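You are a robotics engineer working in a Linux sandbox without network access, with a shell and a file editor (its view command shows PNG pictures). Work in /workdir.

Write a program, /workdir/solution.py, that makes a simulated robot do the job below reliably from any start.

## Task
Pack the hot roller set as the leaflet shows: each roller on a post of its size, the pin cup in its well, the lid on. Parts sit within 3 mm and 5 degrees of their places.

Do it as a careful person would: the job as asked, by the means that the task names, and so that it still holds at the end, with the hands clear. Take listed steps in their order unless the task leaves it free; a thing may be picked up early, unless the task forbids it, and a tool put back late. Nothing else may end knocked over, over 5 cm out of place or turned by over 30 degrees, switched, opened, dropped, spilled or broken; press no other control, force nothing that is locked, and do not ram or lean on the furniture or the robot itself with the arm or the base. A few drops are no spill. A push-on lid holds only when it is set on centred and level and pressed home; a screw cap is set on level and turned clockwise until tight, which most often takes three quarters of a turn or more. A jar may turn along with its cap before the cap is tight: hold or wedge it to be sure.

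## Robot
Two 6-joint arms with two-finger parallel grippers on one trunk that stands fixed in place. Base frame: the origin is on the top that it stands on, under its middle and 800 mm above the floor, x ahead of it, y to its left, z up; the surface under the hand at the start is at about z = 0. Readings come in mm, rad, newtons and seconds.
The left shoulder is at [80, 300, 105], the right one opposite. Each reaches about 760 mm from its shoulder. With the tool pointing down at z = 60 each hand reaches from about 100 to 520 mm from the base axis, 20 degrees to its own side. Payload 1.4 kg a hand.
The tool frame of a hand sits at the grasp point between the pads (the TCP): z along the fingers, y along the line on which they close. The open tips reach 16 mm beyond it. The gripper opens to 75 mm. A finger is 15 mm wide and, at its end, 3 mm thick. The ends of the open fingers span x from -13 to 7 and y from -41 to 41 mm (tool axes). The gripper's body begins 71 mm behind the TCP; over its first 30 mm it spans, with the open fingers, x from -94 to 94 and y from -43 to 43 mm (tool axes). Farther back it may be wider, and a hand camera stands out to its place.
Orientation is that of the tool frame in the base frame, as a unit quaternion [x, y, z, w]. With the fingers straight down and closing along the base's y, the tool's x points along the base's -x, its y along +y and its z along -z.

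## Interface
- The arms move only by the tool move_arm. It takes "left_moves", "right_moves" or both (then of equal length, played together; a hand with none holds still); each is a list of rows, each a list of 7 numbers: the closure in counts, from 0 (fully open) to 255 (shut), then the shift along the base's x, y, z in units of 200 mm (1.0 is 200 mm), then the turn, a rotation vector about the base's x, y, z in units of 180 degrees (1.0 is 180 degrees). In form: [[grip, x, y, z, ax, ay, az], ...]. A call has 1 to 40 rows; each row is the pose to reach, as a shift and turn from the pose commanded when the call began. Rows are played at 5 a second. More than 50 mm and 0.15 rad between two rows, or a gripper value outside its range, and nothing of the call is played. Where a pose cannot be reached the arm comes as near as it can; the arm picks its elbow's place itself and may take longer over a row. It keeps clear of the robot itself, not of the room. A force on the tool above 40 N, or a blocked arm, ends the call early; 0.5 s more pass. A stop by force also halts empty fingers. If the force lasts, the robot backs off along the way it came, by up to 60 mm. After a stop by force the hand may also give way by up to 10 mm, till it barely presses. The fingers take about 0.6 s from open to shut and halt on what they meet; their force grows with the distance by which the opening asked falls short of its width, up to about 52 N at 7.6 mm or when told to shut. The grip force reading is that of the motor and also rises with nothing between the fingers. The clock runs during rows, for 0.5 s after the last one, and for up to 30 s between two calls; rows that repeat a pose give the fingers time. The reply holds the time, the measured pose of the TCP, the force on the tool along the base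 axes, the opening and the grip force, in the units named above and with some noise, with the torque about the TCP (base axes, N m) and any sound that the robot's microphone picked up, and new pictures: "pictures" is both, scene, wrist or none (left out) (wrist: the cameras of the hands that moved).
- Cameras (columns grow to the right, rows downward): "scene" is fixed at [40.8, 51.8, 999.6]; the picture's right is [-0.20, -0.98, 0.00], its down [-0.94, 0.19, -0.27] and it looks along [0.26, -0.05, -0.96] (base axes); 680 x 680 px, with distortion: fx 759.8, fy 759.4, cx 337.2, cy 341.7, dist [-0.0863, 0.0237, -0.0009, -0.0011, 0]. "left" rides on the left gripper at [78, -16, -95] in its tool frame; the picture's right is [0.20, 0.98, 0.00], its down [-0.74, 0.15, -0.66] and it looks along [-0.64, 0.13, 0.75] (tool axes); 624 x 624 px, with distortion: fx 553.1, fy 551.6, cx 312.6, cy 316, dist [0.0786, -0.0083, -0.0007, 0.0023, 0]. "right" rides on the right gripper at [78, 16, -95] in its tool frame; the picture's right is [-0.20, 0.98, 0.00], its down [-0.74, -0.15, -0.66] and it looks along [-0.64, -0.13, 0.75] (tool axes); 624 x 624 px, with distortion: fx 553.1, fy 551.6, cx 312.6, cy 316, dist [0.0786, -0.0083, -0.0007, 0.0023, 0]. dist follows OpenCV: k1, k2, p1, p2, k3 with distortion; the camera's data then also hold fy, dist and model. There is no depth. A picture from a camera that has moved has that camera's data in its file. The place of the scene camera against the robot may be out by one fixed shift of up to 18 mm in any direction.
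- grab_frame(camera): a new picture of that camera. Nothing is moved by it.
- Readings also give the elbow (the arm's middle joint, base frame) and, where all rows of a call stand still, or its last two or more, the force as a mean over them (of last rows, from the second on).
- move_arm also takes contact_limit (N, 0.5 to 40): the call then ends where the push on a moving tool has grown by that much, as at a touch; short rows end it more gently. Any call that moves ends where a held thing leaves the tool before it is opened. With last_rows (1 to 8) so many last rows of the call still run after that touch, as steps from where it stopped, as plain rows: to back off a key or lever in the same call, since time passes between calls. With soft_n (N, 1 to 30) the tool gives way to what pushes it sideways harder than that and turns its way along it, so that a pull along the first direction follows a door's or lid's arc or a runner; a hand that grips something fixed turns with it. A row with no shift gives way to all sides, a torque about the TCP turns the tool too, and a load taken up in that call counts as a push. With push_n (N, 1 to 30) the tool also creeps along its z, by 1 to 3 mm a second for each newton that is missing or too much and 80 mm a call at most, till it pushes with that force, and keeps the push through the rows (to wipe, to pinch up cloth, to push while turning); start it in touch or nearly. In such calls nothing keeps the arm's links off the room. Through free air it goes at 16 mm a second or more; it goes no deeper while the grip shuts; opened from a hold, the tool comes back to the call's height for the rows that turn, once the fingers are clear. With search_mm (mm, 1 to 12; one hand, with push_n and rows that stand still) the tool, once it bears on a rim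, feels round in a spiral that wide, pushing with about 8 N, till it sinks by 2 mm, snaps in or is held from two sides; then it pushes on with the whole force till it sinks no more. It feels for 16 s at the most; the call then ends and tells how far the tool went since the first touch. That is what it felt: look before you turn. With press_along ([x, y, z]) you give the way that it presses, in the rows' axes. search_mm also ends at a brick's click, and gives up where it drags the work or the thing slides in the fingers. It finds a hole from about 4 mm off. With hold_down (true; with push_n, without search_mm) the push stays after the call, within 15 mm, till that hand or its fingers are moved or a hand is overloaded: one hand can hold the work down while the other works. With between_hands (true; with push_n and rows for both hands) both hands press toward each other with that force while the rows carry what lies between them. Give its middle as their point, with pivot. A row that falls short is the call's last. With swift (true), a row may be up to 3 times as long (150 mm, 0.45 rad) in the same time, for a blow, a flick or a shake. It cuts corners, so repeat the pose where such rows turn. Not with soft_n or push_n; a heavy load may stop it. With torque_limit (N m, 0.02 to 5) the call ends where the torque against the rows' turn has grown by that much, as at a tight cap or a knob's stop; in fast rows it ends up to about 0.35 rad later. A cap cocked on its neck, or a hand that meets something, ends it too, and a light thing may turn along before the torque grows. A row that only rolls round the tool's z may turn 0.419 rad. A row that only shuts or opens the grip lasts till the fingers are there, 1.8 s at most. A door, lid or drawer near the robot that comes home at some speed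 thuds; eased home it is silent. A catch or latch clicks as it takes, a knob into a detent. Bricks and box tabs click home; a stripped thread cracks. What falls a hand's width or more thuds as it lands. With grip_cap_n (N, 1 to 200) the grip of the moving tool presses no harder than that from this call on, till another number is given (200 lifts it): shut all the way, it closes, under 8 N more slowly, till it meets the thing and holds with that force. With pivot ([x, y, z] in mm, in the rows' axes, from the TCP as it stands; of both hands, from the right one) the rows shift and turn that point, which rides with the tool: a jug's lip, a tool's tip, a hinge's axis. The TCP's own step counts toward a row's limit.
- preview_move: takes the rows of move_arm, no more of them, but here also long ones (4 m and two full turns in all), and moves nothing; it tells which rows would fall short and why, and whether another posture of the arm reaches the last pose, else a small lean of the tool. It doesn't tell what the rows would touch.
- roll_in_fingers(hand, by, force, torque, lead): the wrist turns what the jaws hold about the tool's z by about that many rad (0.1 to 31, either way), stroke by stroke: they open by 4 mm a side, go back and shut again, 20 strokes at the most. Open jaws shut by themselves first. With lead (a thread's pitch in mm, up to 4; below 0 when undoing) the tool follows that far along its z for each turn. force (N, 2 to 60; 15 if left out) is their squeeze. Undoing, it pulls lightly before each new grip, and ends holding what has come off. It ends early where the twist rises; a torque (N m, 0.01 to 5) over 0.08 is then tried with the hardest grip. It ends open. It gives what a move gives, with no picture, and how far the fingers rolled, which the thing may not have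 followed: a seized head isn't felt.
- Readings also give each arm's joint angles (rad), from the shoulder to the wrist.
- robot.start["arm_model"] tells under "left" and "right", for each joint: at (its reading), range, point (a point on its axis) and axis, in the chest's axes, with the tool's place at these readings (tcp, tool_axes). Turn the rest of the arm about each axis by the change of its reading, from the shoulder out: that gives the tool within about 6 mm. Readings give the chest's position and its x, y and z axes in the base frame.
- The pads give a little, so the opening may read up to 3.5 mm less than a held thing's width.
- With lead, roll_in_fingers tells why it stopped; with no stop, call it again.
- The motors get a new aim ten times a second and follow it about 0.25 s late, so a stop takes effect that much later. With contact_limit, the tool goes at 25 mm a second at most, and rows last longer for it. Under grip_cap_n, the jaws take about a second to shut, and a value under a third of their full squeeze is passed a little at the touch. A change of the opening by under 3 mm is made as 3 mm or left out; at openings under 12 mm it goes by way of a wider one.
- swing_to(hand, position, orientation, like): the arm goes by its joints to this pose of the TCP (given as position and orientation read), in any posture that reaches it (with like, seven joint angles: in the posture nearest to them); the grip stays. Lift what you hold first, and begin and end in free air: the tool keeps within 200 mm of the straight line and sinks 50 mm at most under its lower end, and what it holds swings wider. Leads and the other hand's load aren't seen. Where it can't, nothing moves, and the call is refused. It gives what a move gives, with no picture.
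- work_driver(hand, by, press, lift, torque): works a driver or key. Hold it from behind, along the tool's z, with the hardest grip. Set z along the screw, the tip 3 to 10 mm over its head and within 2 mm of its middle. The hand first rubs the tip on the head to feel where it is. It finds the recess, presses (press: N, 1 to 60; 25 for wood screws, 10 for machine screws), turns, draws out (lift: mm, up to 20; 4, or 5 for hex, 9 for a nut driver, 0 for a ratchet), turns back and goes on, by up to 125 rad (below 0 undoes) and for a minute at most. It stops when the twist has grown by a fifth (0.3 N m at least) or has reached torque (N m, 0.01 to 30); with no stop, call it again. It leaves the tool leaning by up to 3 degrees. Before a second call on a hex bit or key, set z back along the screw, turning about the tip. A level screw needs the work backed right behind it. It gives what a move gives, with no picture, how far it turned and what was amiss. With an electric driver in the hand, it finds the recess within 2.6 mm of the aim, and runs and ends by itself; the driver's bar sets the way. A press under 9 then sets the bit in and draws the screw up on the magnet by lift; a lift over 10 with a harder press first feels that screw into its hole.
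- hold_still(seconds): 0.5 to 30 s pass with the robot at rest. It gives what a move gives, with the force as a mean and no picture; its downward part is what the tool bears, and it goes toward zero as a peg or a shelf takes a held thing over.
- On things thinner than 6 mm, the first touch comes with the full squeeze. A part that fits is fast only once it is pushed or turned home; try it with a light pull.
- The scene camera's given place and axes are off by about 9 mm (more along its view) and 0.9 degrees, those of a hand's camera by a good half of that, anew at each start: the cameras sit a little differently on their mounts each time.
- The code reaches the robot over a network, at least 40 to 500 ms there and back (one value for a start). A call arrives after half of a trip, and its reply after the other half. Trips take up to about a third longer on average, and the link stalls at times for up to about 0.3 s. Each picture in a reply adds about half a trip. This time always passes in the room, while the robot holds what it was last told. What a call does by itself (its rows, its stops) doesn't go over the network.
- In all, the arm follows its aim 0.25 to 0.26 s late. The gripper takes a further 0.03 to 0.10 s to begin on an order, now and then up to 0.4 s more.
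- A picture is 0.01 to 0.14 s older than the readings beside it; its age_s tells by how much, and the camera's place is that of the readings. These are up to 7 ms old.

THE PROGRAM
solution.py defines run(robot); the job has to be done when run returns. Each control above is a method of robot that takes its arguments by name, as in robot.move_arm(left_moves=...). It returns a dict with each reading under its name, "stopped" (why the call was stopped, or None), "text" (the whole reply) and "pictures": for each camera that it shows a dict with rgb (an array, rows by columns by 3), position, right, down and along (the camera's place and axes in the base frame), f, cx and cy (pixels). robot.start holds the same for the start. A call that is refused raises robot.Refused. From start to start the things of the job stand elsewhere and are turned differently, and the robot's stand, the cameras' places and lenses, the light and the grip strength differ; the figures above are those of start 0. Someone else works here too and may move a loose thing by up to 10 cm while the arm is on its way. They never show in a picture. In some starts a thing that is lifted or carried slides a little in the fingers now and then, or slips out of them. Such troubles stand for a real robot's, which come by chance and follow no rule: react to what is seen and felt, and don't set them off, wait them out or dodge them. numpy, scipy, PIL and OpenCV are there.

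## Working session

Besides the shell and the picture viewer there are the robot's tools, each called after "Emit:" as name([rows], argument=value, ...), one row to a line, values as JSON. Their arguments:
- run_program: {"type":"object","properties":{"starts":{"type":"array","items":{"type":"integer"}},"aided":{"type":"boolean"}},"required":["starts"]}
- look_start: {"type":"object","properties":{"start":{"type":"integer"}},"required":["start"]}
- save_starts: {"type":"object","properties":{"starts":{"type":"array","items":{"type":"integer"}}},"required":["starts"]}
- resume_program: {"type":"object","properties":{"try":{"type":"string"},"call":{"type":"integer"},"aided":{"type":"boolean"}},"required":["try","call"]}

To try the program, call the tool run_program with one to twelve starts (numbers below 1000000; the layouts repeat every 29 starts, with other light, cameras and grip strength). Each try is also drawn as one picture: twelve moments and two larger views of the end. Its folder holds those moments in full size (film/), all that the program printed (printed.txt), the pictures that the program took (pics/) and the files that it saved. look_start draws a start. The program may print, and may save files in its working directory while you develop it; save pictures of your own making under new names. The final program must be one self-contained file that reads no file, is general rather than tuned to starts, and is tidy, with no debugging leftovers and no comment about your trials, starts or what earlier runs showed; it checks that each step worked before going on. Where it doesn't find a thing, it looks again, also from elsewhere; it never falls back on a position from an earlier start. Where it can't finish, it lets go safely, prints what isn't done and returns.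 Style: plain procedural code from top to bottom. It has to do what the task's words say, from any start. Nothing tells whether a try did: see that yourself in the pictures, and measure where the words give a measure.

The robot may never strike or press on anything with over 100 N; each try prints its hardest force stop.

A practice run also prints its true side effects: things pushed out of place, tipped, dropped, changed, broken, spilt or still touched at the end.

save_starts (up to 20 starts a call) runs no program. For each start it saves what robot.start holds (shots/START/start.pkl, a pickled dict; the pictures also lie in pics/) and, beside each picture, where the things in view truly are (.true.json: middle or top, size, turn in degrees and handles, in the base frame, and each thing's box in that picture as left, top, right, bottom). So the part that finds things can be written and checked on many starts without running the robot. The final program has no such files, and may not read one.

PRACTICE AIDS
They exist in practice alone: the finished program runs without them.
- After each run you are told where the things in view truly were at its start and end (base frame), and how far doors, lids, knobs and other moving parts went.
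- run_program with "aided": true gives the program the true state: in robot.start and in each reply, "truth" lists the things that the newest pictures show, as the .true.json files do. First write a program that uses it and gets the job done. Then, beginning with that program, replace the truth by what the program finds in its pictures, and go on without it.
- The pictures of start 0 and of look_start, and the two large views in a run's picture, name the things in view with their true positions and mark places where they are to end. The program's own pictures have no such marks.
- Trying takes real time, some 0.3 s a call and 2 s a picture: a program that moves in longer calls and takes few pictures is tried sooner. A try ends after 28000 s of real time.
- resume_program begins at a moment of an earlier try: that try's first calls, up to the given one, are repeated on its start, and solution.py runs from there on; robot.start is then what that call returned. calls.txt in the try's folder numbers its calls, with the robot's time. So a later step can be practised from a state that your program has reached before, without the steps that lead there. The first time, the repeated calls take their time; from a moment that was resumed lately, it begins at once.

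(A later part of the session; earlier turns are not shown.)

Emit:
run_program(starts=[115,119,110,92,93,94,95,96,97,98,99,27])

```text
start 115: the program ran to its end; ended at 571 s after 257 calls; force stops 0; side effects: none; picture: runs/029_start115/film.png
truly, at the start (base frame, mm): roller case middle [303.0, 50.0, 52.0], turned -90.0 degrees; large hair roller middle [223.0, 240.0, 36.0], turned -90.0 degrees; large hair roller middle [303.0, 380.0, 36.0], turned -90.0 degrees; large hair roller middle [383.0, 310.0, 36.0], turned -90.0 degrees; medium hair roller middle [223.0, 310.0, 36.0], turned -90.0 degrees; medium hair roller middle [303.0, 240.0, 36.0], turned -90.0 degrees; medium hair roller middle [383.0, 380.0, 36.0], turned -90.0 degrees; small hair roller middle [223.0, 380.0, 36.0], turned -90.0 degrees; small hair roller middle [383.0, 240.0, 36.0], turned -90.0 degrees; small hair roller middle [303.0, 310.0, 36.0], turned -90.0 degrees; pin cup middle [119.0, 184.0, 23.0], turned 129.0 degrees; clear roller lid middle [303.0, -215.0, 58.0], turned -180.0 degrees; grey work mat middle [303.0, 50.0, 3.0], turned -90.0 degrees; roller leaflet middle [567.0, 50.0, 133.0], turned -90.0 degrees; polish lid middle [230.0, -590.0, 15.0], turned -90.0 degrees; polish tin middle [230.0, -590.0, 8.0], turned -90.0 degrees
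truly, at the end (base frame, mm): roller case middle [303.0, 50.0, 52.0], turned -90.0 degrees; large hair roller middle [347.0, 135.0, 80.0], turned -61.0 degrees; large hair roller middle [347.0, 25.0, 80.0], turned -150.0 degrees; large hair roller middle [347.0, 80.0, 80.0], turned -130.0 degrees; medium hair roller middle [299.0, 135.0, 80.0], turned -134.0 degrees; medium hair roller middle [299.0, 80.0, 80.0], turned -97.0 degrees; medium hair roller middle [299.0, 25.0, 80.0], turned -121.0 degrees; small hair roller middle [257.0, 80.0, 80.0], turned 168.0 degrees; small hair roller middle [257.0, 135.0, 80.0], turned -90.0 degrees; small hair roller middle [257.0, 25.0, 80.0], turned 180.0 degrees; pin cup middle [303.0, -33.0, 69.0], turned 90.0 degrees; clear roller lid middle [304.0, 50.0, 94.0], turned -90.0 degrees; polish lid middle [230.0, -590.0, 15.0], turned -90.0 degrees; polish dauber middle [220.0, -680.0, 37.0], turned -90.0 degrees; polish tin middle [230.0, -590.0, 8.0], turned -90.0 degrees; shoe brush middle [325.0, -650.0, 20.0], turned -85.0 degrees
Setback: the case is not where it was
The set is packed.
calls 257 pics 62 packed 11 setbacks 1

start 119: the program ran to its end; ended at 734 s after 281 calls; force stops 0; side effects: none; picture: runs/029_start119/film.png
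truly, at the start (base frame, mm): roller case middle [303.0, -150.0, 52.0], turned -90.0 degrees; large hair roller middle [223.0, 40.0, 36.0], turned -90.0 degrees; large hair roller middle [303.0, 180.0, 36.0], turned -90.0 degrees; large hair roller middle [383.0, 110.0, 36.0], turned -90.0 degrees; medium hair roller middle [111.0, 34.0, 14.0], turned -82.0 degrees; medium hair roller middle [303.0, 40.0, 36.0], turned -90.0 degrees; medium hair roller middle [383.0, 180.0, 36.0], turned -90.0 degrees; small hair roller middle [223.0, 180.0, 36.0], turned -90.0 degrees; small hair roller middle [383.0, 40.0, 36.0], turned -90.0 degrees; small hair roller middle [303.0, 110.0, 36.0], turned -90.0 degrees; pin cup middle [181.0, -80.0, 25.0], turned -180.0 degrees; clear roller lid middle [303.0, -415.0, 58.0], turned -180.0 degrees; grey work mat middle [303.0, -150.0, 3.0], turned -90.0 degrees; roller leaflet middle [567.0, -150.0, 133.0], turned -90.0 degrees
truly, at the end (base frame, mm): roller case middle [303.0, -150.0, 52.0], turned -90.0 degrees; large hair roller middle [346.0, -120.0, 80.0], turned -140.0 degrees; large hair roller middle [347.0, -65.0, 80.0], turned -111.0 degrees; large hair roller middle [347.0, -175.0, 80.0], turned -120.0 degrees; medium hair roller middle [299.0, -65.0, 80.0], turned 110.0 degrees; medium hair roller middle [299.0, -175.0, 80.0], turned -130.0 degrees; medium hair roller middle [299.0, -120.0, 80.0], turned -102.0 degrees; small hair roller middle [257.0, -175.0, 80.0], turned -152.0 degrees; small hair roller middle [257.0, -65.0, 80.0], turned -20.0 degrees; small hair roller middle [257.0, -120.0, 80.0], turned -151.0 degrees; pin cup middle [303.0, -234.0, 69.0], turned 90.0 degrees; clear roller lid middle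 [304.0, -150.0, 94.0], turned -90.0 degrees; polish lid middle [230.0, -790.0, 15.0], turned -90.0 degrees; polish tin middle [230.0, -790.0, 8.0], turned -90.0 degrees; polish dauber middle [220.0, -880.0, 37.0], turned -90.0 degrees; shoe brush middle [325.0, -850.0, 20.0], turned -85.0 degrees
The set is packed.
calls 281 pics 69 packed 11 setbacks 0

start 110: the program ran to its end; ended at 504 s after 239 calls; force stops 0; side effects: none; picture: runs/029_start110/film.png
truly, at the start (base frame, mm): roller case middle [303.0, 50.0, 52.0], turned -90.0 degrees; large hair roller middle [223.0, 240.0, 36.0], turned -90.0 degrees; large hair roller middle [303.0, 380.0, 36.0], turned -90.0 degrees; large hair roller middle [383.0, 310.0, 36.0], turned -90.0 degrees; medium hair roller middle [223.0, 310.0, 36.0], turned -90.0 degrees; medium hair roller middle [303.0, 240.0, 36.0], turned -90.0 degrees; medium hair roller middle [383.0, 380.0, 36.0], turned -90.0 degrees; small hair roller middle [223.0, 380.0, 36.0], turned -90.0 degrees; small hair roller middle [383.0, 240.0, 36.0], turned -90.0 degrees; small hair roller middle [303.0, 310.0, 36.0], turned -90.0 degrees; pin cup middle [74.0, 131.0, 20.0], turned -165.0 degrees; clear roller lid middle [303.0, -215.0, 58.0], turned -180.0 degrees; grey work mat middle [303.0, 50.0, 3.0], turned -90.0 degrees; roller leaflet middle [567.0, 50.0, 133.0], turned -90.0 degrees; shoe brush middle [325.0, -650.0, 20.0], turned -85.0 degrees
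truly, at the end (base frame, mm): roller case middle [303.0, 50.0, 52.0], turned -90.0 degrees; large hair roller middle [347.0, 136.0, 80.0], turned -139.0 degrees; large hair roller middle [347.0, 26.0, 80.0], turned -149.0 degrees; large hair roller middle [347.0, 81.0, 80.0], turned -129.0 degrees; medium hair roller middle [299.0, 135.0, 80.0], turned -46.0 degrees; medium hair roller middle [299.0, 80.0, 80.0], turned -99.0 degrees; medium hair roller middle [299.0, 25.0, 80.0], turned -120.0 degrees; small hair roller middle [257.0, 135.0, 80.0], turned -160.0 degrees; small hair roller middle [257.0, 25.0, 80.0], turned -100.0 degrees; small hair roller middle [257.0, 80.0, 80.0], turned -85.0 degrees; pin cup middle [304.0, -34.0, 69.0], turned 90.0 degrees; clear roller lid middle [303.0, 51.0, 94.0], turned -90.0 degrees; polish lid middle [230.0, -590.0, 15.0], turned -90.0 degrees; polish dauber middle [220.0, -680.0, 37.0], turned -90.0 degrees; shoe brush middle [325.0, -650.0, 20.0], turned -85.0 degrees; green t-shirt middle [-48.0, 788.0, 48.0], its own corners (two of the hem, then the upper outer ends) [[-44.0, 672.0, 19.0], [-68.0, 803.0, 7.0], [77.0, 696.0, 8.0], [-110.0, 715.0, 7.0]], the middle of its top edge [-19.0, 917.0, 10.0], 13% lying open
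The set is packed.
calls 239 pics 60 packed 11 setbacks 0

start 92: the program ran to its end; ended at 604 s after 250 calls; force stops 0; side effects: none; picture: runs/029_start92/film.png
truly, at the start (base frame, mm): roller case middle [303.0, 0.0, 52.0], turned -90.0 degrees; large hair roller middle [223.0, 190.0, 36.0], turned -90.0 degrees; large hair roller middle [303.0, 330.0, 36.0], turned -90.0 degrees; large hair roller middle [383.0, 260.0, 36.0], turned -90.0 degrees; medium hair roller middle [223.0, 260.0, 36.0], turned -90.0 degrees; medium hair roller middle [303.0, 190.0, 36.0], turned -90.0 degrees; medium hair roller middle [383.0, 330.0, 36.0], turned -90.0 degrees; small hair roller middle [223.0, 330.0, 36.0], turned -90.0 degrees; small hair roller middle [383.0, 190.0, 36.0], turned -90.0 degrees; small hair roller middle [303.0, 260.0, 36.0], turned -90.0 degrees; pin cup middle [112.0, 131.0, 20.0], turned 51.0 degrees; clear roller lid middle [303.0, -265.0, 58.0], turned -180.0 degrees; grey work mat middle [303.0, 0.0, 3.0], turned -90.0 degrees; roller leaflet middle [577.0, 9.0, 133.0], turned -90.0 degrees
truly, at the end (base frame, mm): roller case middle [303.0, 0.0, 52.0], turned -90.0 degrees; large hair roller middle [347.0, 85.0, 80.0], turned -110.0 degrees; large hair roller middle [347.0, 30.0, 80.0], turned -140.0 degrees; large hair roller middle [347.0, -25.0, 80.0], turned -129.0 degrees; medium hair roller middle [299.0, 85.0, 80.0], turned -139.0 degrees; medium hair roller middle [298.0, -25.0, 80.0], turned -93.0 degrees; medium hair roller middle [299.0, 30.0, 80.0], turned -122.0 degrees; small hair roller middle [257.0, 85.0, 80.0], turned 131.0 degrees; small hair roller middle [257.0, -25.0, 80.0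], turned -160.0 degrees; small hair roller middle [257.0, 30.0, 80.0], turned -99.0 degrees; pin cup middle [303.0, -83.0, 69.0], turned -90.0 degrees; clear roller lid middle [303.0, 1.0, 94.0], turned -90.0 degrees; polish lid middle [230.0, -640.0, 15.0], turned -90.0 degrees; polish tin middle [230.0, -640.0, 8.0], turned -90.0 degrees; polish dauber middle [220.0, -730.0, 37.0], turned -90.0 degrees; shoe brush middle [325.0, -700.0, 20.0], turned -85.0 degrees
The set is packed.
calls 250 pics 61 packed 11 setbacks 0

start 93: the program ran to its end; ended at 628 s after 238 calls; force stops 0; side effects: none; picture: runs/029_start93/film.png
truly, at the start (base frame, mm): roller case middle [303.0, -50.0, 52.0], turned -90.0 degrees; large hair roller middle [223.0, 140.0, 36.0], turned -90.0 degrees; large hair roller middle [303.0, 280.0, 36.0], turned -90.0 degrees; large hair roller middle [383.0, 210.0, 36.0], turned -90.0 degrees; medium hair roller middle [95.0, 11.0, 31.0], turned 25.0 degrees; medium hair roller middle [303.0, 140.0, 36.0], turned -90.0 degrees; medium hair roller middle [383.0, 280.0, 36.0], turned -90.0 degrees; small hair roller middle [223.0, 280.0, 36.0], turned -90.0 degrees; small hair roller middle [383.0, 140.0, 36.0], turned -90.0 degrees; small hair roller middle [303.0, 210.0, 36.0], turned -90.0 degrees; pin cup middle [94.0, 105.0, 20.0], turned 155.0 degrees; clear roller lid middle [303.0, -315.0, 58.0], turned -180.0 degrees; grey work mat middle [303.0, -50.0, 3.0], turned -90.0 degrees; roller leaflet middle [567.0, -50.0, 133.0], turned -90.0 degrees
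truly, at the end (base frame, mm): roller case middle [303.0, -50.0, 52.0], turned -90.0 degrees; large hair roller middle [347.0, -75.0, 80.0], turned -141.0 degrees; large hair roller middle [347.0, 35.0, 80.0], turned -129.0 degrees; large hair roller middle [347.0, -20.0, 80.0], turned -129.0 degrees; medium hair roller middle [298.0, -75.0, 80.0], turned -34.0 degrees; medium hair roller middle [299.0, 35.0, 80.0], turned -80.0 degrees; medium hair roller middle [299.0, -20.0, 80.0], turned -110.0 degrees; small hair roller middle [257.0, 35.0, 80.0], turned -123.0 degrees; small hair roller middle [257.0, -20.0, 80.0], turned -149.0 degrees; small hair roller middle [257.0, -75.0, 80.0], turned -160.0 degrees; pin cup middle [302.0, -134.0, 69.0], turned 90.0 degrees; clear roller lid middle [303.0, -49.0, 94.0], turned -90.0 degrees; polish lid middle [230.0, -690.0, 15.0], turned -90.0 degrees; polish tin middle [230.0, -690.0, 8.0], turned -90.0 degrees; polish dauber middle [220.0, -780.0, 37.0], turned -90.0 degrees; shoe brush middle [325.0, -750.0, 20.0], turned -85.0 degrees
The set is packed.
calls 238 pics 57 packed 11 setbacks 0

start 94: the program ran to its end; ended at 588 s after 240 calls; force stops 0; side effects: none; picture: runs/029_start94/film.png
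truly, at the start (base frame, mm): roller case middle [303.0, -150.0, 52.0], turned -90.0 degrees; large hair roller middle [223.0, 40.0, 36.0], turned -90.0 degrees; large hair roller middle [303.0, 180.0, 36.0], turned -90.0 degrees; large hair roller middle [383.0, 110.0, 36.0], turned -90.0 degrees; medium hair roller middle [223.0, 110.0, 36.0], turned -90.0 degrees; medium hair roller middle [303.0, 40.0, 36.0], turned -90.0 degrees; medium hair roller middle [383.0, 180.0, 36.0], turned -90.0 degrees; small hair roller middle [223.0, 180.0, 36.0], turned -90.0 degrees; small hair roller middle [383.0, 40.0, 36.0], turned -90.0 degrees; small hair roller middle [303.0, 110.0, 36.0], turned -90.0 degrees; pin cup middle [181.0, -80.0, 25.0], turned -180.0 degrees; clear roller lid middle [303.0, -415.0, 58.0], turned -180.0 degrees; grey work mat middle [303.0, -150.0, 3.0], turned -90.0 degrees; roller leaflet middle [571.0, -147.0, 133.0], turned -91.0 degrees; second bench drawer middle [108.0, -308.0, -127.0], slid to 0.0 (shut 0.0, open 340.0)
truly, at the end (base frame, mm): roller case middle [303.0, -150.0, 52.0], turned -90.0 degrees; large hair roller middle [347.0, -120.0, 80.0], turned -130.0 degrees; large hair roller middle [347.0, -65.0, 80.0], turned -110.0 degrees; large hair roller middle [347.0, -175.0, 80.0], turned -119.0 degrees; medium hair roller middle [299.0, -175.0, 80.0], turned -160.0 degrees; medium hair roller middle [299.0, -120.0, 80.0], turned -119.0 degrees; medium hair roller middle [299.0, -65.0, 80.0], turned -91.0 degrees; small hair roller middle [257.0, -175.0, 80.0], turned -160.0 degrees; small hair roller middle [257.0, -120.0, 80.0], turned -108.0 degrees; small hair roller middle [257.0, -65.0, 80.0], turned -60.0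 degrees; pin cup middle [303.0, -233.0, 69.0], turned 90.0 degrees; clear roller lid middle [304.0, -149.0, 94.0], turned -90.0 degrees; polish lid middle [230.0, -790.0, 15.0], turned -90.0 degrees; polish tin middle [230.0, -790.0, 8.0], turned -90.0 degrees; polish dauber middle [220.0, -880.0, 37.0], turned -90.0 degrees; shoe brush middle [325.0, -850.0, 20.0], turned -85.0 degrees
truly, parts that move: second bench drawer slides from 0 (shut) to 340 (open) mm: 0 at the start, 0 to 0 on the way, 0 at the end
The set is packed.
calls 240 pics 59 packed 11 setbacks 0

start 95: the program ran to its end; ended at 608 s after 245 calls; force stops 0; side effects: none; picture: runs/029_start95/film.png
truly, at the start (base frame, mm): roller case middle [303.0, -150.0, 52.0], turned -90.0 degrees; large hair roller middle [223.0, 40.0, 36.0], turned -90.0 degrees; large hair roller middle [303.0, 180.0, 36.0], turned -90.0 degrees; large hair roller middle [383.0, 110.0, 36.0], turned -90.0 degrees; medium hair roller middle [223.0, 110.0, 36.0], turned -90.0 degrees; medium hair roller middle [303.0, 40.0, 36.0], turned -90.0 degrees; medium hair roller middle [383.0, 180.0, 36.0], turned -90.0 degrees; small hair roller middle [223.0, 180.0, 36.0], turned -90.0 degrees; small hair roller middle [383.0, 40.0, 36.0], turned -90.0 degrees; small hair roller middle [159.0, 224.0, 36.0], turned -75.0 degrees; pin cup middle [118.0, -20.0, 23.0], turned 115.0 degrees; clear roller lid middle [303.0, -415.0, 58.0], turned 180.0 degrees; grey work mat middle [303.0, -150.0, 3.0], turned -90.0 degrees; roller leaflet middle [580.0, -144.0, 133.0], turned -91.0 degrees; blue shorts middle [271.0, 675.0, -71.0], its own corners (two of the hem, then the upper outer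 ends) [[262.0, 623.0, -103.0], [379.0, 628.0, -103.0], [393.0, 736.0, -101.0], [244.0, 763.0, -101.0]], the middle of its top edge [349.0, 691.0, -103.0], 18% lying open
truly, at the end (base frame, mm): roller case middle [303.0, -150.0, 52.0], turned -90.0 degrees; large hair roller middle [347.0, -175.0, 80.0], turned -139.0 degrees; large hair roller middle [347.0, -120.0, 80.0], turned -119.0 degrees; large hair roller middle [347.0, -65.0, 80.0], turned -109.0 degrees; medium hair roller middle [299.0, -120.0, 80.0], turned -139.0 degrees; medium hair roller middle [299.0, -175.0, 80.0], turned -109.0 degrees; medium hair roller middle [299.0, -65.0, 80.0], turned -92.0 degrees; small hair roller middle [257.0, -120.0, 80.0], turned -143.0 degrees; small hair roller middle [257.0, -65.0, 80.0], turned -19.0 degrees; small hair roller middle [257.0, -175.0, 80.0], turned -165.0 degrees; pin cup middle [304.0, -233.0, 69.0], turned 90.0 degrees; clear roller lid middle [303.0, -149.0, 94.0], turned -90.0 degrees; polish lid middle [230.0, -790.0, 15.0], turned -90.0 degrees; green t-shirt middle [-48.0, 588.0, 48.0], its own corners (two of the hem, then the upper outer ends) [[-44.0, 472.0, 19.0], [-68.0, 603.0, 7.0], [77.0, 496.0, 8.0], [-110.0, 515.0, 7.0]], the middle of its top edge [-19.0, 717.0, 10.0], 13% lying open; polish tin middle [230.0, -790.0, 8.0], turned -90.0 degrees; blue shorts middle [271.0, 675.0, -71.0], its own corners (two of the hem, then the upper outer ends) [[262.0, 623.0, -103.0], [379.0, 628.0, -103.0], [393.0, 736.0, -101.0], [244.0, 763.0, -101.0]], the middle of its top edge [349.0, 691.0, -103.0], 18% lying open
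The set is packed.
calls 245 pics 61 packed 11 setbacks 0

start 96: the program ran to its end; ended at 581 s after 251 calls; force stops 0; side effects: none; picture: runs/029_start96/film.png
truly, at the start (base frame, mm): roller case middle [303.0, -50.0, 52.0], turned -90.0 degrees; large hair roller middle [223.0, 140.0, 36.0], turned -90.0 degrees; large hair roller middle [303.0, 280.0, 36.0], turned -90.0 degrees; large hair roller middle [383.0, 210.0, 36.0], turned -90.0 degrees; medium hair roller middle [223.0, 210.0, 36.0], turned -90.0 degrees; medium hair roller middle [303.0, 140.0, 36.0], turned -90.0 degrees; medium hair roller middle [383.0, 280.0, 36.0], turned -90.0 degrees; small hair roller middle [223.0, 280.0, 36.0], turned -90.0 degrees; small hair roller middle [383.0, 140.0, 36.0], turned -90.0 degrees; small hair roller middle [303.0, 210.0, 36.0], turned -90.0 degrees; pin cup middle [181.0, 20.0, 25.0], turned -180.0 degrees; clear roller lid middle [303.0, -315.0, 58.0], turned -180.0 degrees; grey work mat middle [303.0, -50.0, 3.0], turned -90.0 degrees; roller leaflet middle [577.0, -50.0, 133.0], turned -91.0 degrees
truly, at the end (base frame, mm): roller case middle [303.0, -50.0, 52.0], turned -90.0 degrees; large hair roller middle [347.0, -75.0, 80.0], turned -103.0 degrees; large hair roller middle [347.0, 35.0, 80.0], turned -128.0 degrees; large hair roller middle [347.0, -20.0, 80.0], turned -119.0 degrees; medium hair roller middle [299.0, 35.0, 80.0], turned -119.0 degrees; medium hair roller middle [299.0, -20.0, 80.0], turned -79.0 degrees; medium hair roller middle [299.0, -75.0, 80.0], turned -119.0 degrees; small hair roller middle [257.0, 35.0, 80.0], turned -120.0 degrees; small hair roller middle [257.0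, -75.0, 80.0], turned -149.0 degrees; small hair roller middle [257.0, -20.0, 80.0], turned -159.0 degrees; pin cup middle [304.0, -133.0, 69.0], turned 90.0 degrees; clear roller lid middle [303.0, -50.0, 94.0], turned -90.0 degrees; polish lid middle [230.0, -690.0, 15.0], turned -90.0 degrees; polish tin middle [230.0, -690.0, 8.0], turned -90.0 degrees; polish dauber middle [220.0, -780.0, 37.0], turned -90.0 degrees; green t-shirt middle [-48.0, 688.0, 48.0], its own corners (two of the hem, then the upper outer ends) [[-44.0, 572.0, 19.0], [-68.0, 703.0, 7.0], [77.0, 596.0, 8.0], [-110.0, 615.0, 7.0]], the middle of its top edge [-19.0, 817.0, 10.0], 13% lying open
The set is packed.
calls 251 pics 59 packed 11 setbacks 0

start 97: the program ran to its end; ended at 551 s after 247 calls; force stops 0; side effects: none; picture: runs/029_start97/film.png
truly, at the start (base frame, mm): roller case middle [303.0, 50.0, 52.0], turned -90.0 degrees; large hair roller middle [223.0, 240.0, 36.0], turned -90.0 degrees; large hair roller middle [303.0, 380.0, 36.0], turned -90.0 degrees; large hair roller middle [383.0, 310.0, 36.0], turned -90.0 degrees; medium hair roller middle [223.0, 310.0, 36.0], turned -90.0 degrees; medium hair roller middle [303.0, 240.0, 36.0], turned -90.0 degrees; medium hair roller middle [383.0, 380.0, 36.0], turned -90.0 degrees; small hair roller middle [223.0, 380.0, 36.0], turned -90.0 degrees; small hair roller middle [383.0, 240.0, 36.0], turned -90.0 degrees; small hair roller middle [303.0, 310.0, 36.0], turned -90.0 degrees; pin cup middle [52.0, 133.0, 20.0], turned -172.0 degrees; clear roller lid middle [303.0, -215.0, 58.0], turned -180.0 degrees; grey work mat middle [303.0, 50.0, 3.0], turned -90.0 degrees; roller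 leaflet middle [567.0, 50.0, 133.0], turned -90.0 degrees; polish lid middle [230.0, -590.0, 15.0], turned -90.0 degrees; polish tin middle [230.0, -590.0, 8.0], turned -90.0 degrees
truly, at the end (base frame, mm): roller case middle [303.0, 50.0, 52.0], turned -90.0 degrees; large hair roller middle [347.0, 134.0, 80.0], turned -140.0 degrees; large hair roller middle [347.0, 25.0, 80.0], turned -150.0 degrees; large hair roller middle [347.0, 80.0, 80.0], turned -130.0 degrees; medium hair roller middle [299.0, 135.0, 80.0], turned -70.0 degrees; medium hair roller middle [299.0, 80.0, 80.0], turned -100.0 degrees; medium hair roller middle [299.0, 25.0, 80.0], turned -121.0 degrees; small hair roller middle [257.0, 135.0, 80.0], turned -71.0 degrees; small hair roller middle [257.0, 80.0, 80.0], turned -90.0 degrees; small hair roller middle [257.0, 25.0, 80.0], turned 180.0 degrees; pin cup middle [303.0, -33.0, 69.0], turned 90.0 degrees; clear roller lid middle [303.0, 51.0, 94.0], turned -90.0 degrees; polish lid middle [230.0, -590.0, 15.0], turned -90.0 degrees; polish tin middle [230.0, -590.0, 8.0], turned -90.0 degrees; polish dauber middle [220.0, -680.0, 37.0], turned -90.0 degrees; shoe brush middle [325.0, -650.0, 20.0], turned -85.0 degrees
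The set is packed.
calls 247 pics 60 packed 11 setbacks 0

start 98: the program ran to its end; ended at 516 s after 242 calls; force stops 0; side effects: none; picture: runs/029_start98/film.png
truly, at the start (base frame, mm): roller case middle [303.0, -150.0, 52.0], turned -90.0 degrees; large hair roller middle [223.0, 40.0, 36.0], turned -90.0 degrees; large hair roller middle [303.0, 180.0, 36.0], turned -90.0 degrees; large hair roller middle [383.0, 110.0, 36.0], turned -90.0 degrees; medium hair roller middle [114.0, -37.0, 31.0], turned -152.0 degrees; medium hair roller middle [303.0, 40.0, 36.0], turned -90.0 degrees; medium hair roller middle [383.0, 180.0, 36.0], turned -90.0 degrees; small hair roller middle [223.0, 180.0, 36.0], turned -90.0 degrees; small hair roller middle [383.0, 40.0, 36.0], turned -90.0 degrees; small hair roller middle [303.0, 110.0, 36.0], turned -90.0 degrees; pin cup middle [181.0, -80.0, 25.0], turned -180.0 degrees; clear roller lid middle [303.0, -415.0, 58.0], turned -180.0 degrees; grey work mat middle [303.0, -150.0, 3.0], turned -90.0 degrees; roller leaflet middle [567.0, -150.0, 133.0], turned -90.0 degrees; second bench drawer middle [108.0, -308.0, -127.0], slid to 0.0 (shut 0.0, open 340.0); first bench drawer middle [108.0, 197.0, -127.0], slid to 0.0 (shut 0.0, open 340.0)
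truly, at the end (base frame, mm): roller case middle [303.0, -150.0, 52.0], turned -90.0 degrees; large hair roller middle [347.0, -120.0, 80.0], turned -140.0 degrees; large hair roller middle [347.0, -65.0, 80.0], turned -120.0 degrees; large hair roller middle [347.0, -175.0, 80.0], turned -120.0 degrees; medium hair roller middle [299.0, -120.0, 80.0], turned 148.0 degrees; medium hair roller middle [299.0, -175.0, 80.0], turned -129.0 degrees; medium hair roller middle [298.0, -65.0, 80.0], turned -90.0 degrees; small hair roller middle [257.0, -175.0, 80.0], turned -161.0 degrees; small hair roller middle [257.0, -65.0, 80.0], turned -20.0 degrees; small hair roller middle [257.0, -120.0, 80.0], turned -151.0 degrees; pin cup middle [302.0, -233.0, 69.0], turned 90.0 degrees; clear roller lid middle [304.0, -150.0, 94.0], turned -90.0 degrees; polish lid middle [230.0, -790.0, 15.0], turned -90.0 degrees; polish tin middle [230.0, -790.0, 8.0], turned -90.0 degrees; polish dauber middle [220.0, -880.0, 37.0], turned -90.0 degrees; shoe brush middle [325.0, -850.0, 20.0], turned -85.0 degrees
truly, parts that move: second bench drawer slides from 0 (shut) to 340 (open) mm: 0 at the start, 0 to 0 on the way, 0 at the end; first bench drawer slides from 0 (shut) to 340 (open) mm: 0 at the start, 0 to 0 on the way, 0 at the end
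The set is packed.
calls 242 pics 59 packed 11 setbacks 0

start 99: the program ran to its end; ended at 565 s after 230 calls; force stops 0; side effects: none; picture: runs/029_start99/film.png
truly, at the start (base frame, mm): roller case middle [303.0, -150.0, 52.0], turned -90.0 degrees; large hair roller middle [223.0, 40.0, 36.0], turned -90.0 degrees; large hair roller middle [303.0, 180.0, 36.0], turned -90.0 degrees; large hair roller middle [383.0, 110.0, 36.0], turned -90.0 degrees; medium hair roller middle [70.0, -90.0, 31.0], turned 125.0 degrees; medium hair roller middle [303.0, 40.0, 36.0], turned -90.0 degrees; medium hair roller middle [383.0, 180.0, 36.0], turned -90.0 degrees; small hair roller middle [223.0, 180.0, 36.0], turned -90.0 degrees; small hair roller middle [383.0, 40.0, 36.0], turned -90.0 degrees; small hair roller middle [303.0, 110.0, 36.0], turned -90.0 degrees; pin cup middle [181.0, -80.0, 25.0], turned -180.0 degrees; clear roller lid middle [303.0, -415.0, 58.0], turned -180.0 degrees; grey work mat middle [303.0, -150.0, 3.0], turned -90.0 degrees; roller leaflet middle [567.0, -150.0, 133.0], turned -90.0 degrees; blue shorts middle [271.0, 675.0, -71.0], its own corners (two of the hem, then the upper outer ends) [[262.0, 623.0, -103.0], [379.0, 628.0, -103.0], [393.0, 736.0, -101.0], [244.0, 763.0, -101.0]], the middle of its top edge [349.0, 691.0, -103.0], 18% lying open
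truly, at the end (base frame, mm): roller case middle [303.0, -150.0, 52.0], turned -90.0 degrees; large hair roller middle [347.0, -120.0, 80.0], turned -140.0 degrees; large hair roller middle [347.0, -65.0, 80.0], turned -110.0 degrees; large hair roller middle [347.0, -175.0, 80.0], turned -120.0 degrees; medium hair roller middle [299.0, -175.0, 80.0], turned 55.0 degrees; medium hair roller middle [299.0, -120.0, 80.0], turned -111.0 degrees; medium hair roller middle [299.0, -65.0, 80.0], turned -150.0 degrees; small hair roller middle [257.0, -175.0, 80.0], turned -151.0 degrees; small hair roller middle [257.0, -120.0, 80.0], turned -107.0 degrees; small hair roller middle [257.0, -65.0, 80.0], turned -60.0 degrees; pin cup middle [303.0, -233.0, 69.0], turned 91.0 degrees; clear roller lid middle [304.0, -149.0, 94.0], turned -90.0 degrees; green t-shirt middle [-48.0, 588.0, 48.0], its own corners (two of the hem, then the upper outer ends) [[-44.0, 472.0, 19.0], [-68.0, 603.0, 7.0], [77.0, 496.0, 8.0], [-110.0, 515.0, 7.0]], the middle of its top edge [-19.0, 717.0, 10.0], 13% lying open; polish lid middle [230.0, -790.0, 15.0], turned -90.0 degrees; polish tin middle [230.0, -790.0, 8.0], turned -90.0 degrees; blue shorts middle [271.0, 675.0, -71.0], its own corners (two of the hem, then the upper outer ends) [[262.0, 623.0, -103.0], [379.0, 628.0, -103.0], [393.0, 736.0, -101.0], [244.0, 763.0, -101.0]], the middle of its top edge [349.0, 691.0, -103.0], 18% lying open
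The set is packed.
calls 230 pics 59 packed 11 setbacks 0

start 27: the program ran to its end; ended at 296 s after 122 calls; force stops 0; side effects: none; picture: runs/029_start27/film.png
truly, at the start (base frame, mm): roller case middle [303.0, -150.0, 52.0], turned -90.0 degrees; large hair roller middle [223.0, 40.0, 36.0], turned -90.0 degrees; large hair roller middle [303.0, 180.0, 36.0], turned -90.0 degrees; large hair roller middle [383.0, 110.0, 36.0], turned -90.0 degrees; medium hair roller middle [108.0, -87.0, 31.0], turned 29.0 degrees; medium hair roller middle [303.0, 40.0, 36.0], turned -90.0 degrees; medium hair roller middle [383.0, 180.0, 36.0], turned -90.0 degrees; small hair roller middle [223.0, 180.0, 36.0], turned -90.0 degrees; small hair roller middle [383.0, 40.0, 36.0], turned -90.0 degrees; small hair roller middle [303.0, 110.0, 36.0], turned -90.0 degrees; pin cup middle [119.0, 75.0, 23.0], turned 76.0 degrees; clear roller lid middle [303.0, -415.0, 58.0], turned 180.0 degrees; grey work mat middle [303.0, -150.0, 3.0], turned -90.0 degrees; roller leaflet middle [567.0, -150.0, 133.0], turned -90.0 degrees
truly, at the end (base frame, mm): roller case middle [303.0, -150.0, 52.0], turned -90.0 degrees; large hair roller middle [223.0, 40.0, 36.0], turned -90.0 degrees; large hair roller middle [303.0, 180.0, 36.0], turned -90.0 degrees; large hair roller middle [383.0, 110.0, 36.0], turned -90.0 degrees; medium hair roller middle [108.0, -87.0, 31.0], turned 29.0 degrees; medium hair roller middle [303.0, 40.0, 36.0], turned -90.0 degrees; medium hair roller middle [383.0, 180.0, 36.0], turned -90.0 degrees; small hair roller middle [223.0, 180.0, 36.0], turned -90.0 degrees; small hair roller middle [383.0, 40.0,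 36.0], turned -90.0 degrees; small hair roller middle [303.0, 110.0, 36.0], turned -90.0 degrees; pin cup middle [119.0, 75.0, 23.0], turned 76.0 degrees; clear roller lid middle [303.0, -415.0, 58.0], turned 180.0 degrees; polish lid middle [230.0, -790.0, 15.0], turned -90.0 degrees; polish tin middle [230.0, -790.0, 8.0], turned -90.0 degrees; polish dauber middle [220.0, -880.0, 37.0], turned -90.0 degrees; shoe brush middle [325.0, -850.0, 20.0], turned -85.0 degrees
Setback: the right hand's camera does not find the case and the fingers
Setback: the right hand's camera does not find the case and the fingers
Setback: the right hand's camera does not find the case and the fingers
Setback: the right hand's camera does not find the case and the fingers
Setback: the right hand's camera does not find the case and the fingers
Setback: the right hand's camera does not find the case and the fingers
Not done: large roller 1, large roller 2, large roller 3, medium roller 1, medium roller 2, medium roller 3, small roller 1, small roller 2, small roller 3, cup, lid
calls 122 pics 59 packed 0 setbacks 6
```

```bash
cd /workdir/dev && cat T.sh; . ./T.sh; T 029_start27 0 130 170 | head -90; ls ../runs/029_start27/pics | head -30; cat sv.py
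```

```text
T () 
{ 
    grep -v "^ \|Traceback\|run_path" ../runs/$1/trace.txt | awk -F'[][]' -v a=$2 -v b=$3 '$2>=a && $2<=b' | cut -c1-${4:-160}
}
[1] travel right [ 165.9 -591.2  180. ] err [-0.3  1.2 -1.   0.1  0.3 -0.5] F[ 0.2 -1.6  1.5] w74.9 t4.8
[2] travel left [223.6  42.7 295.4] err [ 0.5  1.   1.2  0.3 -0.2  0.3] F[-1.7 -0.2 -2.1] w74.9 t9.3
[3] stock left camera missing ce l1 l2 l3 m1 m2 m3 s1 s2 s3 cp ld False packed 0
[4] travel left [ 232.  -121.7  293.3] err [ 1.4  0.5  0.9  0.  -0.1 -0.4] F[-1.7  2.9 -3.2] w74.9 t15.5
[5] find left camera ce[303,-145,5]
[5] find left camera m1[307,45,5] s1[386,44,5]
[5] stock left camera missing l1 l2 l3 m2 m3 s2 s3 cp ld True packed 0
[6] travel left [267.2 -41.  190. ] err [-2.2  0.6 -3.9  0.3  0.8 -0.2] F[ 0.3  2.  -2. ] w74.9 t28.6
[7] look left ok ce mt BAD 
[8] travel left [365.1  20.4 190. ] err [-0.3 -0.2 -3.   0.1  0.3 -0.1] F[-0.2  0.7 -1.6] w74.9 t32.5
[9] look left ok ce mt BAD 
[10] travel left [ 170.9 -127.7  190. ] err [-0.5  0.   1.7  0.4  0.1 -0. ] F[-0.1 -2.5  1.8] w74.9 t37.5
[11] look left ok ce mt BAD 
[13] travel left [165.9 591.4 180. ] err [-0.  -1.3  0.2 -0.3 -0.1  0.1] F[-0.6 -0.9 -1.1] w74.9 t49.7
[14] travel right [ 273.7 -185.3  160. ] err [-0.5 -0.3  0.2 -0.3  0.2  0.5] F[-0.4 -1.5 -0.3] w74.9 t55.6
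[15] look right ok  BAD ce:406/.07/.04/.7
[16] travel right [261.4 -90.2 160. ] err [-0.9 -0.1 -2.  -0.1  0.3  0. ] F[1.8 1.3 1.2] w74.9 t59.0
[17] look right ok  BAD ce:459/.07/.05/.9
[18] travel right [ 310.8 -115.3  160. ] err [-0.2 -0.2  1.5  0.3  0.2  0.2] F[-2.3 -1.8 -1.6] w74.9 t64.9
[19] look right ok  BAD ce:425/.09/.07/.9 mt:196/.16/.09/-1.0 m1:136/.19/.17/.6 s1:136/.44/.39/.9
[20] travel right [ 287.8 -273.1  160. ] err [ 0.2 -1.5  2.   0.5 -0.1 -0.3] F[ 0.6  0.  -0.6] w74.9 t68.7
[21] look right ok  BAD ce:437/.12/.11/.8 mt:135/.37/.05/-1.0
[22] travel right [ 255.3 -228.4  160. ] err [-1.5  0.4  0.8 -0.2  0.2  0. ] F[-1.5 -1.4 -1.3] w74.9 t74.4
[23] look right ok  BAD ce:314/.07/.05/.7 mt:163/.09/.05/-1.0
[24] travel right [ 282.1 -110.6  160. ] err [ 1.4  0.3 -2.6  0.1  0.4  0.3] F[0.6 0.4 0.1] w74.9 t79.4
[25] look right ok  BAD ce:379/.06/.06/.8 mt:134/.13/.05/-1.0 m1:137/.20/.15/.6 s1:122/.28/.21/.8
[26] travel right [ 300.8 -195.7  160. ] err [ 0.3  1.1  0.   0.2 -0.  -0.1] F[-0.6  0.   0.7] w74.9 t83.0
[27] look right ok  BAD ce:444/.06/.05/.8 mt:159/.24/.04/-1.0 s1:97/.34/.24/.5
[28] travel right [ 264.5 -255.9  160. ] err [-1.8  0.9  0.7 -0.4  0.  -0.4] F[-2.3 -0.1 -0.2] w74.9 t87.5
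[29] look right ok  BAD ce:330/.14/.13/.7 mt:127/.19/.03/-1.0
[30] travel right [ 257.5 -161.2  160. ] err [ 0.6 -1.2 -1.8  0.2  0.2  0.2] F[0.6 0.8 1. ] w74.9 t90.6
[31] look right ok  BAD ce:423/.10/.07/1.0
[31] SETBACK in calibrate the right hand's camera does not find the case and the fingers
[31] RECOVERED
[32] travel right [ 271.7 -190.7  160. ] err [-0.6 -1.3 -1.3  0.2  0.1  0.4] F[1.2 0.9 0.4] w74.9 t94.5
[33] look right ok  BAD ce:410/.08/.06/.9
[34] travel right [257.4 -94.5 160. ] err [-1.5  1.3 -0.3 -0.   0.2 -0.2] F[ 0.5 -0.4 -0.2] w74.9 t97.8
[35] look right ok  BAD ce:438/.06/.05/.9 mt:182/.05/.05/-1.0
[36] travel right [ 313.4 -120.5  160. ] err [ 0.1  0.7  0.   0.2  0.1 -0.1] F[-0.7 -1.6  0.3] w74.9 t103.6
[37] look right ok  BAD ce:388/.07/.06/.7 mt:233/.07/.05/-1.0 s1:97/.32/.24/.6
[38] travel right [ 287.8 -278.9  160. ] err [-1.3 -1.1  1.8  0.3  0.  -0.2] F[-1.1 -0.3 -0.2] w74.9 t107.4
[39] look right ok  BAD ce:375/.13/.09/.5 mt:138/.37/.04/-1.0 m1:143/.18/.06/.4
[40] travel right [ 249.8 -230.4  160. ] err [-0.1  0.2  0.3 -0.1  0.1 -0.2] F[0.2 0.8 1.1] w74.9 t113.0
[41] look right ok  BAD ce:231/.09/.06/.6 mt:225/.08/.03/-1.0
[42] travel right [ 281.3 -116.3  160. ] err [ 0.7 -0.2 -1.2  0.2 -0.   0.3] F[-0.5 -0.8 -0.1] w74.9 t118.0
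[43] look right ok  BAD ce:394/.07/.07/.8 mt:254/.08/.07/-1.0
[44] travel right [ 302.3 -201.3  160. ] err [ 1.3  0.2 -0.5  0.4 -0.1  0.4] F[-1.3  0.1 -0.8] w74.9 t121.6
[45] look right ok  BAD ce:377/.09/.05/.8 mt:153/.27/.06/-1.0
[46] travel right [ 261.1 -260.6  160. ] err [-0.4  0.1  1.6 -0.2 -0.2 -0.3] F[-0.3  0.2  0.8] w74.9 t126.2
[47] look right ok  BAD ce:310/.11/.11/.9 mt:154/.16/.03/-1.0
[48] travel right [ 252.7 -164.6  160. ] err [-1.3 -0.1 -1.2 -0.1  0.4 -0.2] F[-1.4 -1.9 -1.9] w74.9 t129.2
[49] look right ok  BAD ce:378/.10/.08/.9
[49] SETBACK in calibrate the right hand's camera does not find the case and the fingers
[49] RECOVERED
[50] travel right [ 271.7 -190.7  160. ] err [ 0.5  0.  -0.8  0.1  0.5  0.3] F[0.5 1.9 1.4] w74.9 t133.2
[51] look right ok  BAD ce:422/.06/.04/.9
[52] travel right [257.4 -94.5 160. ] err [-0.1 -1.3 -1.4 -0.2  0.1  0. ] F[ 0.8 -1.   0. ] w74.9 t136.6
[53] look right ok  BAD ce:434/.06/.03/.9 mt:172/.07/.08/-1.0
[54] travel right [ 287.8 -278.9  160. ] err [-0.6 -0.8  0.7  0.3  0.2  0.2] F[-0.9  0.3 -0.7] w74.9 t140.9
[55] look right ok  BAD ce:380/.15/.12/.9 mt:153/.40/.19/-1.0 m1:143/.18/.06/.4
[56] travel right [ 313.4 -120.5  160. ] err [ 0.   1.8 -0.5  0.1 -0.3 -0.2] F[-1.2 -1.1 -0.3] w74.9 t144.6
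[57] look right ok  BAD ce:443/.09/.06/.8 s1:106/.31/.22/.7
[58] travel right [ 249.8 -230.4  160. ] err [-1.1  0.8  1.8 -0.3  0.1 -0.1] F[-1.2  1.  -0.7] w74.9 t151.5
[59] look right ok  BAD ce:291/.08/.05/.8 mt:216/.06/.06/-1.0
[60] travel right [ 302.3 -201.3  160. ] err [ 2.  -0.9 -0.3  0.1  0.2  0.4] F[ 1.6  0.  -0.1] w74.9 t157.6
[61] look right ok  BAD ce:395/.10/.07/.9 mt:193/.24/.09/-1.0 s1:114/.38/.32/.7
[62] travel right [ 261.1 -260.6  160. ] err [ 0.1  0.1  1.1  0.  -0.3 -0. ] F[ 0.  -1.1  0.4] w74.9 t162.5
[63] look right ok  BAD ce:279/.09/.05/1.0 mt:405/.05/.04/-1.0
[64] travel right [ 281.3 -116.3  160. ] err [ 0.1 -0.1 -1.7 -0.2  0.1  0. ] F[ 1.  -0.8 -0.4] w74.9 t166.1
[65] look right ok  BAD ce:313/.08/.08/.8 mt:236/.04/.03/-1.0
[66] travel right [ 252.7 -164.6  160. ] err [-1.1  0.2  0.7 -0.1 -0.  -0.1] F[-1.8 -1.1 -0.3] w74.9 t170.6
[67] look right ok  BAD ce:372/.11/.07/.8
[67] SETBACK in calibrate the right hand's camera does not find the case and the fingers
[67] RECOVERED
[68] travel right [ 271.7 -190.7  160. ] err [ 0.4  0.7 -0.3  0.2  0.3 -0.1] F[0.7 1.  1.6] w74.9 t174.5
[69] look right ok  BAD ce:396/.07/.04/.8 mt:282/.05/.04/-1.0
[70] travel right [257.4 -94.5 160. ] err [ 0.5  1.  -0.8 -0.2  0.2 -0.1] F[-0.8  0.5 -1. ] w74.9 t177.8
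[71] look right ok  BAD ce:417/.06/.05/.9 s1:97/.34/.23/.5
[72] travel right [ 287.8 -278.9  160. ] err [-1.3 -0.8  0.   0.1 -0.  -0. ] F[-1.2  0.6 -0.9] w74.9 t182.1
[73] look right ok  BAD ce:364/.21/.12/.7 mt:146/.36/.04/-1.0 m1:143/.18/.09/.4
[74] travel right [ 313.4 -120.5  160. ] err [ 1.8  2.9 -0.2  0.3 -0.3  0.1] F[2.1 1.9 2.5] w74.9 t186.0
[75] look right ok  BAD ce:429/.08/.07/.8 s1:110/.34/.28/.7
[76] travel right [ 249.8 -230.4  160. ] err [-2.6  0.1  0.6 -0.1  0.3 -0.3] F[-0.8 -0.7  0.5] w74.9 t192.9
[77] look right ok  BAD ce:265/.08/.02/1.0 mt:212/.01/.01/-1.0
[78] travel right [ 302.3 -201.3  160. ] err [ 2.4 -0.8 -0.8  0.3  0.2  0.1] F[0.8 0.1 0.6] w74.9 t199.0
[79] look right ok  BAD ce:378/.11/.03/.8 mt:167/.22/.04/-1.0
[80] travel right [ 261.1 -260.6  160. ] err [-1.4 -0.2  0.5 -0.1  0.1 -0.4] F[-1.2 -1.1 -0.8] w74.9 t203.7
[81] look right ok  BAD ce:317/.11/.10/.8 mt:178/.15/.06/-1.0
[82] travel right [ 281.3 -116.3  160. ] err [-1.  -1.4 -2.3  0.1  0.2 -0.1] F[2.3 0.8 1.3] w74.9 t207.2
[83] look right ok  BAD ce:358/.11/.10/.6 mt:325/.07/.07/-1.0 m1:98/.23/.18/.6 s1:132/.40/.38/.7
000_left.json
000_left.png
000_right.json
000_right.png
000_scene.json
000_scene.png
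004_left.json
004_left.png
007_left.json
007_left.png
010_left.json
010_left.png
012_left.json
012_left.png
015_left.json
015_left.png
021_right.json
021_right.png
023_right.json
023_right.png
026_right.json
026_right.png
028_right.json
028_right.png
031_right.json
031_right.png
034_right.json
034_right.png
036_right.json
036_right.png
"""snapshot viewer: sv.py [-b] run:call ...  (call = trace index just after the picture); -b shows the state before it"""
import os; os.environ['OMP_NUM_THREADS']=os.environ['OPENBLAS_NUM_THREADS']='1'
import pickle,gzip,glob,sys,numpy as np
from PIL import Image
g={'__name__':'sol'}
exec(''.join(open(f'/workdir/dev/p{k}.py').read() for k in (1,2,3)),g); exec(open('/workdir/dev/tu.py').read(),g)
_C={}
def data(run):
    if run not in _C:
        d=glob.glob(f'/workdir/runs/{run}')[0]; start,LOG=pickle.load(open(d+'/log.pkl','rb'))
        files=sorted(glob.glob(d+'/pics/*.png'),key=lambda f:int(os.path.basename(f).split('_')[0])); q={c:[f for f in files if f.endswith(c+'.png')][1:] for c in('left','right','scene')}
        pics={}
        for i,(k,a,r) in enumerate(LOG):
            for c,p in r['pictures'].items(): pics[i+1]=(c,p,q[c].pop(0))
        _C[run]=(start,LOG,pics,pickle.loads(gzip.open(d+'/snap.pkl').read()))
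    return _C[run]
def load(run,n,before=False):
    start,LOG,pics,snap=data(run); k=max(i for i in snap if i<=n-before)
    vars(g['S']).update(pickle.loads(snap[k]))
    if n in pics:
        c,p,f=pics[n]; p=dict(p,rgb=np.array(Image.open(f).convert('RGB'))); return g['new_view'](c,p),p['rgb']
if __name__=='__main__':
    ims=[];lab=[]; args=[a for a in sys.argv[1:] if a[0]!='-']; run=None
    for a in args:
        if ':' in a: run,a=a.split(':')
        v,rgb=load(run,int(a),'-b' in sys.argv); ims.append(g['overlay'](v,rgb) if '-r' not in sys.argv else rgb); lab.append(f'{run}:{a}')
    g['sheet'](ims,1 if len(ims)==1 else 2 if len(ims)<5 else 3,size=900 if len(ims)==1 else 700 if len(ims)<5 else 520,labels=lab)
```

```bash
cd /workdir/dev && python3 - <<'E'
from PIL import Image
d='../runs/029_start27/pics/'
fs=['000_right','021_right','026_right','000_left','010_left','000_scene']
W=Image.new('RGB',(1560,1040))
for i,f in enumerate(fs):
    W.paste(Image.open(d+f+'.png').convert('RGB').resize((520,520)),(520*(i%3),520*(i//3)))
W.save('/tmp/b.png')
E
ls ../runs | grep -E "start27$"
```

```text
010_start27
029_start27
```

View /tmp/b.png

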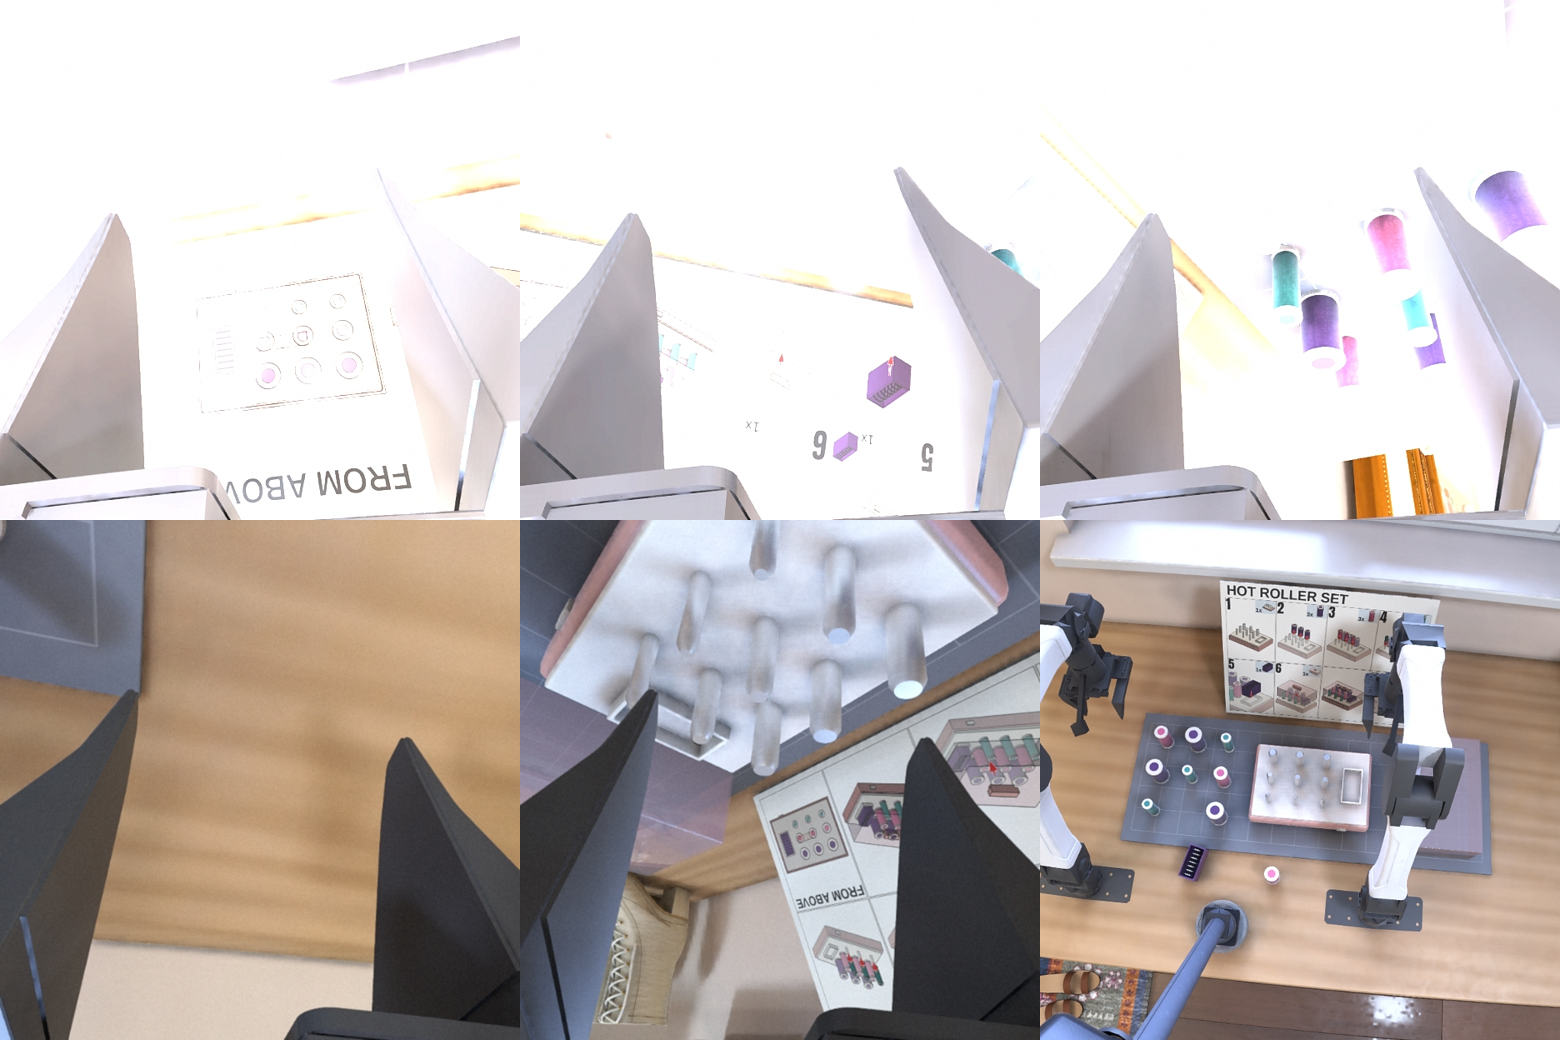

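```bash
cd /workdir && ls shots | wc -l; python3 - <<'E'
import glob,numpy as np,os
from PIL import Image
rows={}
for f in glob.glob('shots/*/pics/000_*.png')+glob.glob('runs/*/pics/000_*.png'):
    if not f.endswith(('left.png','right.png','scene.png')): continue
    d=f.split('/')[1]; n=int(d.split('start')[-1]); c=f.split('_')[-1][:-4]
    if (n,c) in rows: continue
    a=np.array(Image.open(f).convert('RGB'))
    rows[n,c]=((a.min(2)>245).mean(),np.median(a))
print(len(rows)//3)
print(sorted({n for n,c in rows}))
for k,v in sorted(rows.items(),key=lambda kv:-kv[1][0])[:12]: print(k,np.round(v,2))
print()
for k,v in sorted(rows.items(),key=lambda kv:kv[1][1])[:6]: print(k,np.round(v,2))
E
```

```text
60
101
[0, 1, 2, 3, 4, 5, 6, 7, 8, 9, 10, 11, 12, 13, 14, 15, 16, 17, 18, 19, 20, 21, 22, 23, 24, 25, 26, 27, 28, 29, 30, 31, 32, 33, 34, 35, 36, 37, 38, 39, 40, 41, 42, 43, 44, 45, 46, 47, 48, 49, 50, 51, 52, 53, 54, 55, 56, 57, 58, 59, 62, 63, 64, 65, 66, 67, 68, 69, 70, 71, 72, 73, 74, 75, 76, 77, 78, 79, 80, 81, 82, 83, 84, 85, 86, 87, 88, 89, 90, 91, 92, 93, 94, 95, 96, 97, 98, 99, 110, 115, 119]
(27, 'right') [  0.78 255.  ]
(24, 'scene') [1.30e-01 1.87e+02]
(73, 'scene') [8.00e-02 1.55e+02]
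(91, 'right') [8.00e-02 1.32e+02]
(42, 'scene') [8.00e-02 1.38e+02]
(79, 'scene') [7.00e-02 1.34e+02]
(46, 'scene') [7.00e-02 1.16e+02]
(19, 'scene') [7.0e-02 1.2e+02]
(45, 'scene') [6.00e-02 1.27e+02]
(97, 'scene') [6.00e-02 1.24e+02]
(52, 'scene') [6.00e-02 1.23e+02]
(86, 'right') [5.00e-02 1.22e+02]

(21, 'left') [ 0. 75.]
(19, 'left') [ 0. 78.]
(68, 'left') [ 0. 79.]
(39, 'left') [ 0. 80.]
(58, 'left') [ 0. 80.]
(4, 'right') [ 0. 82.]
```

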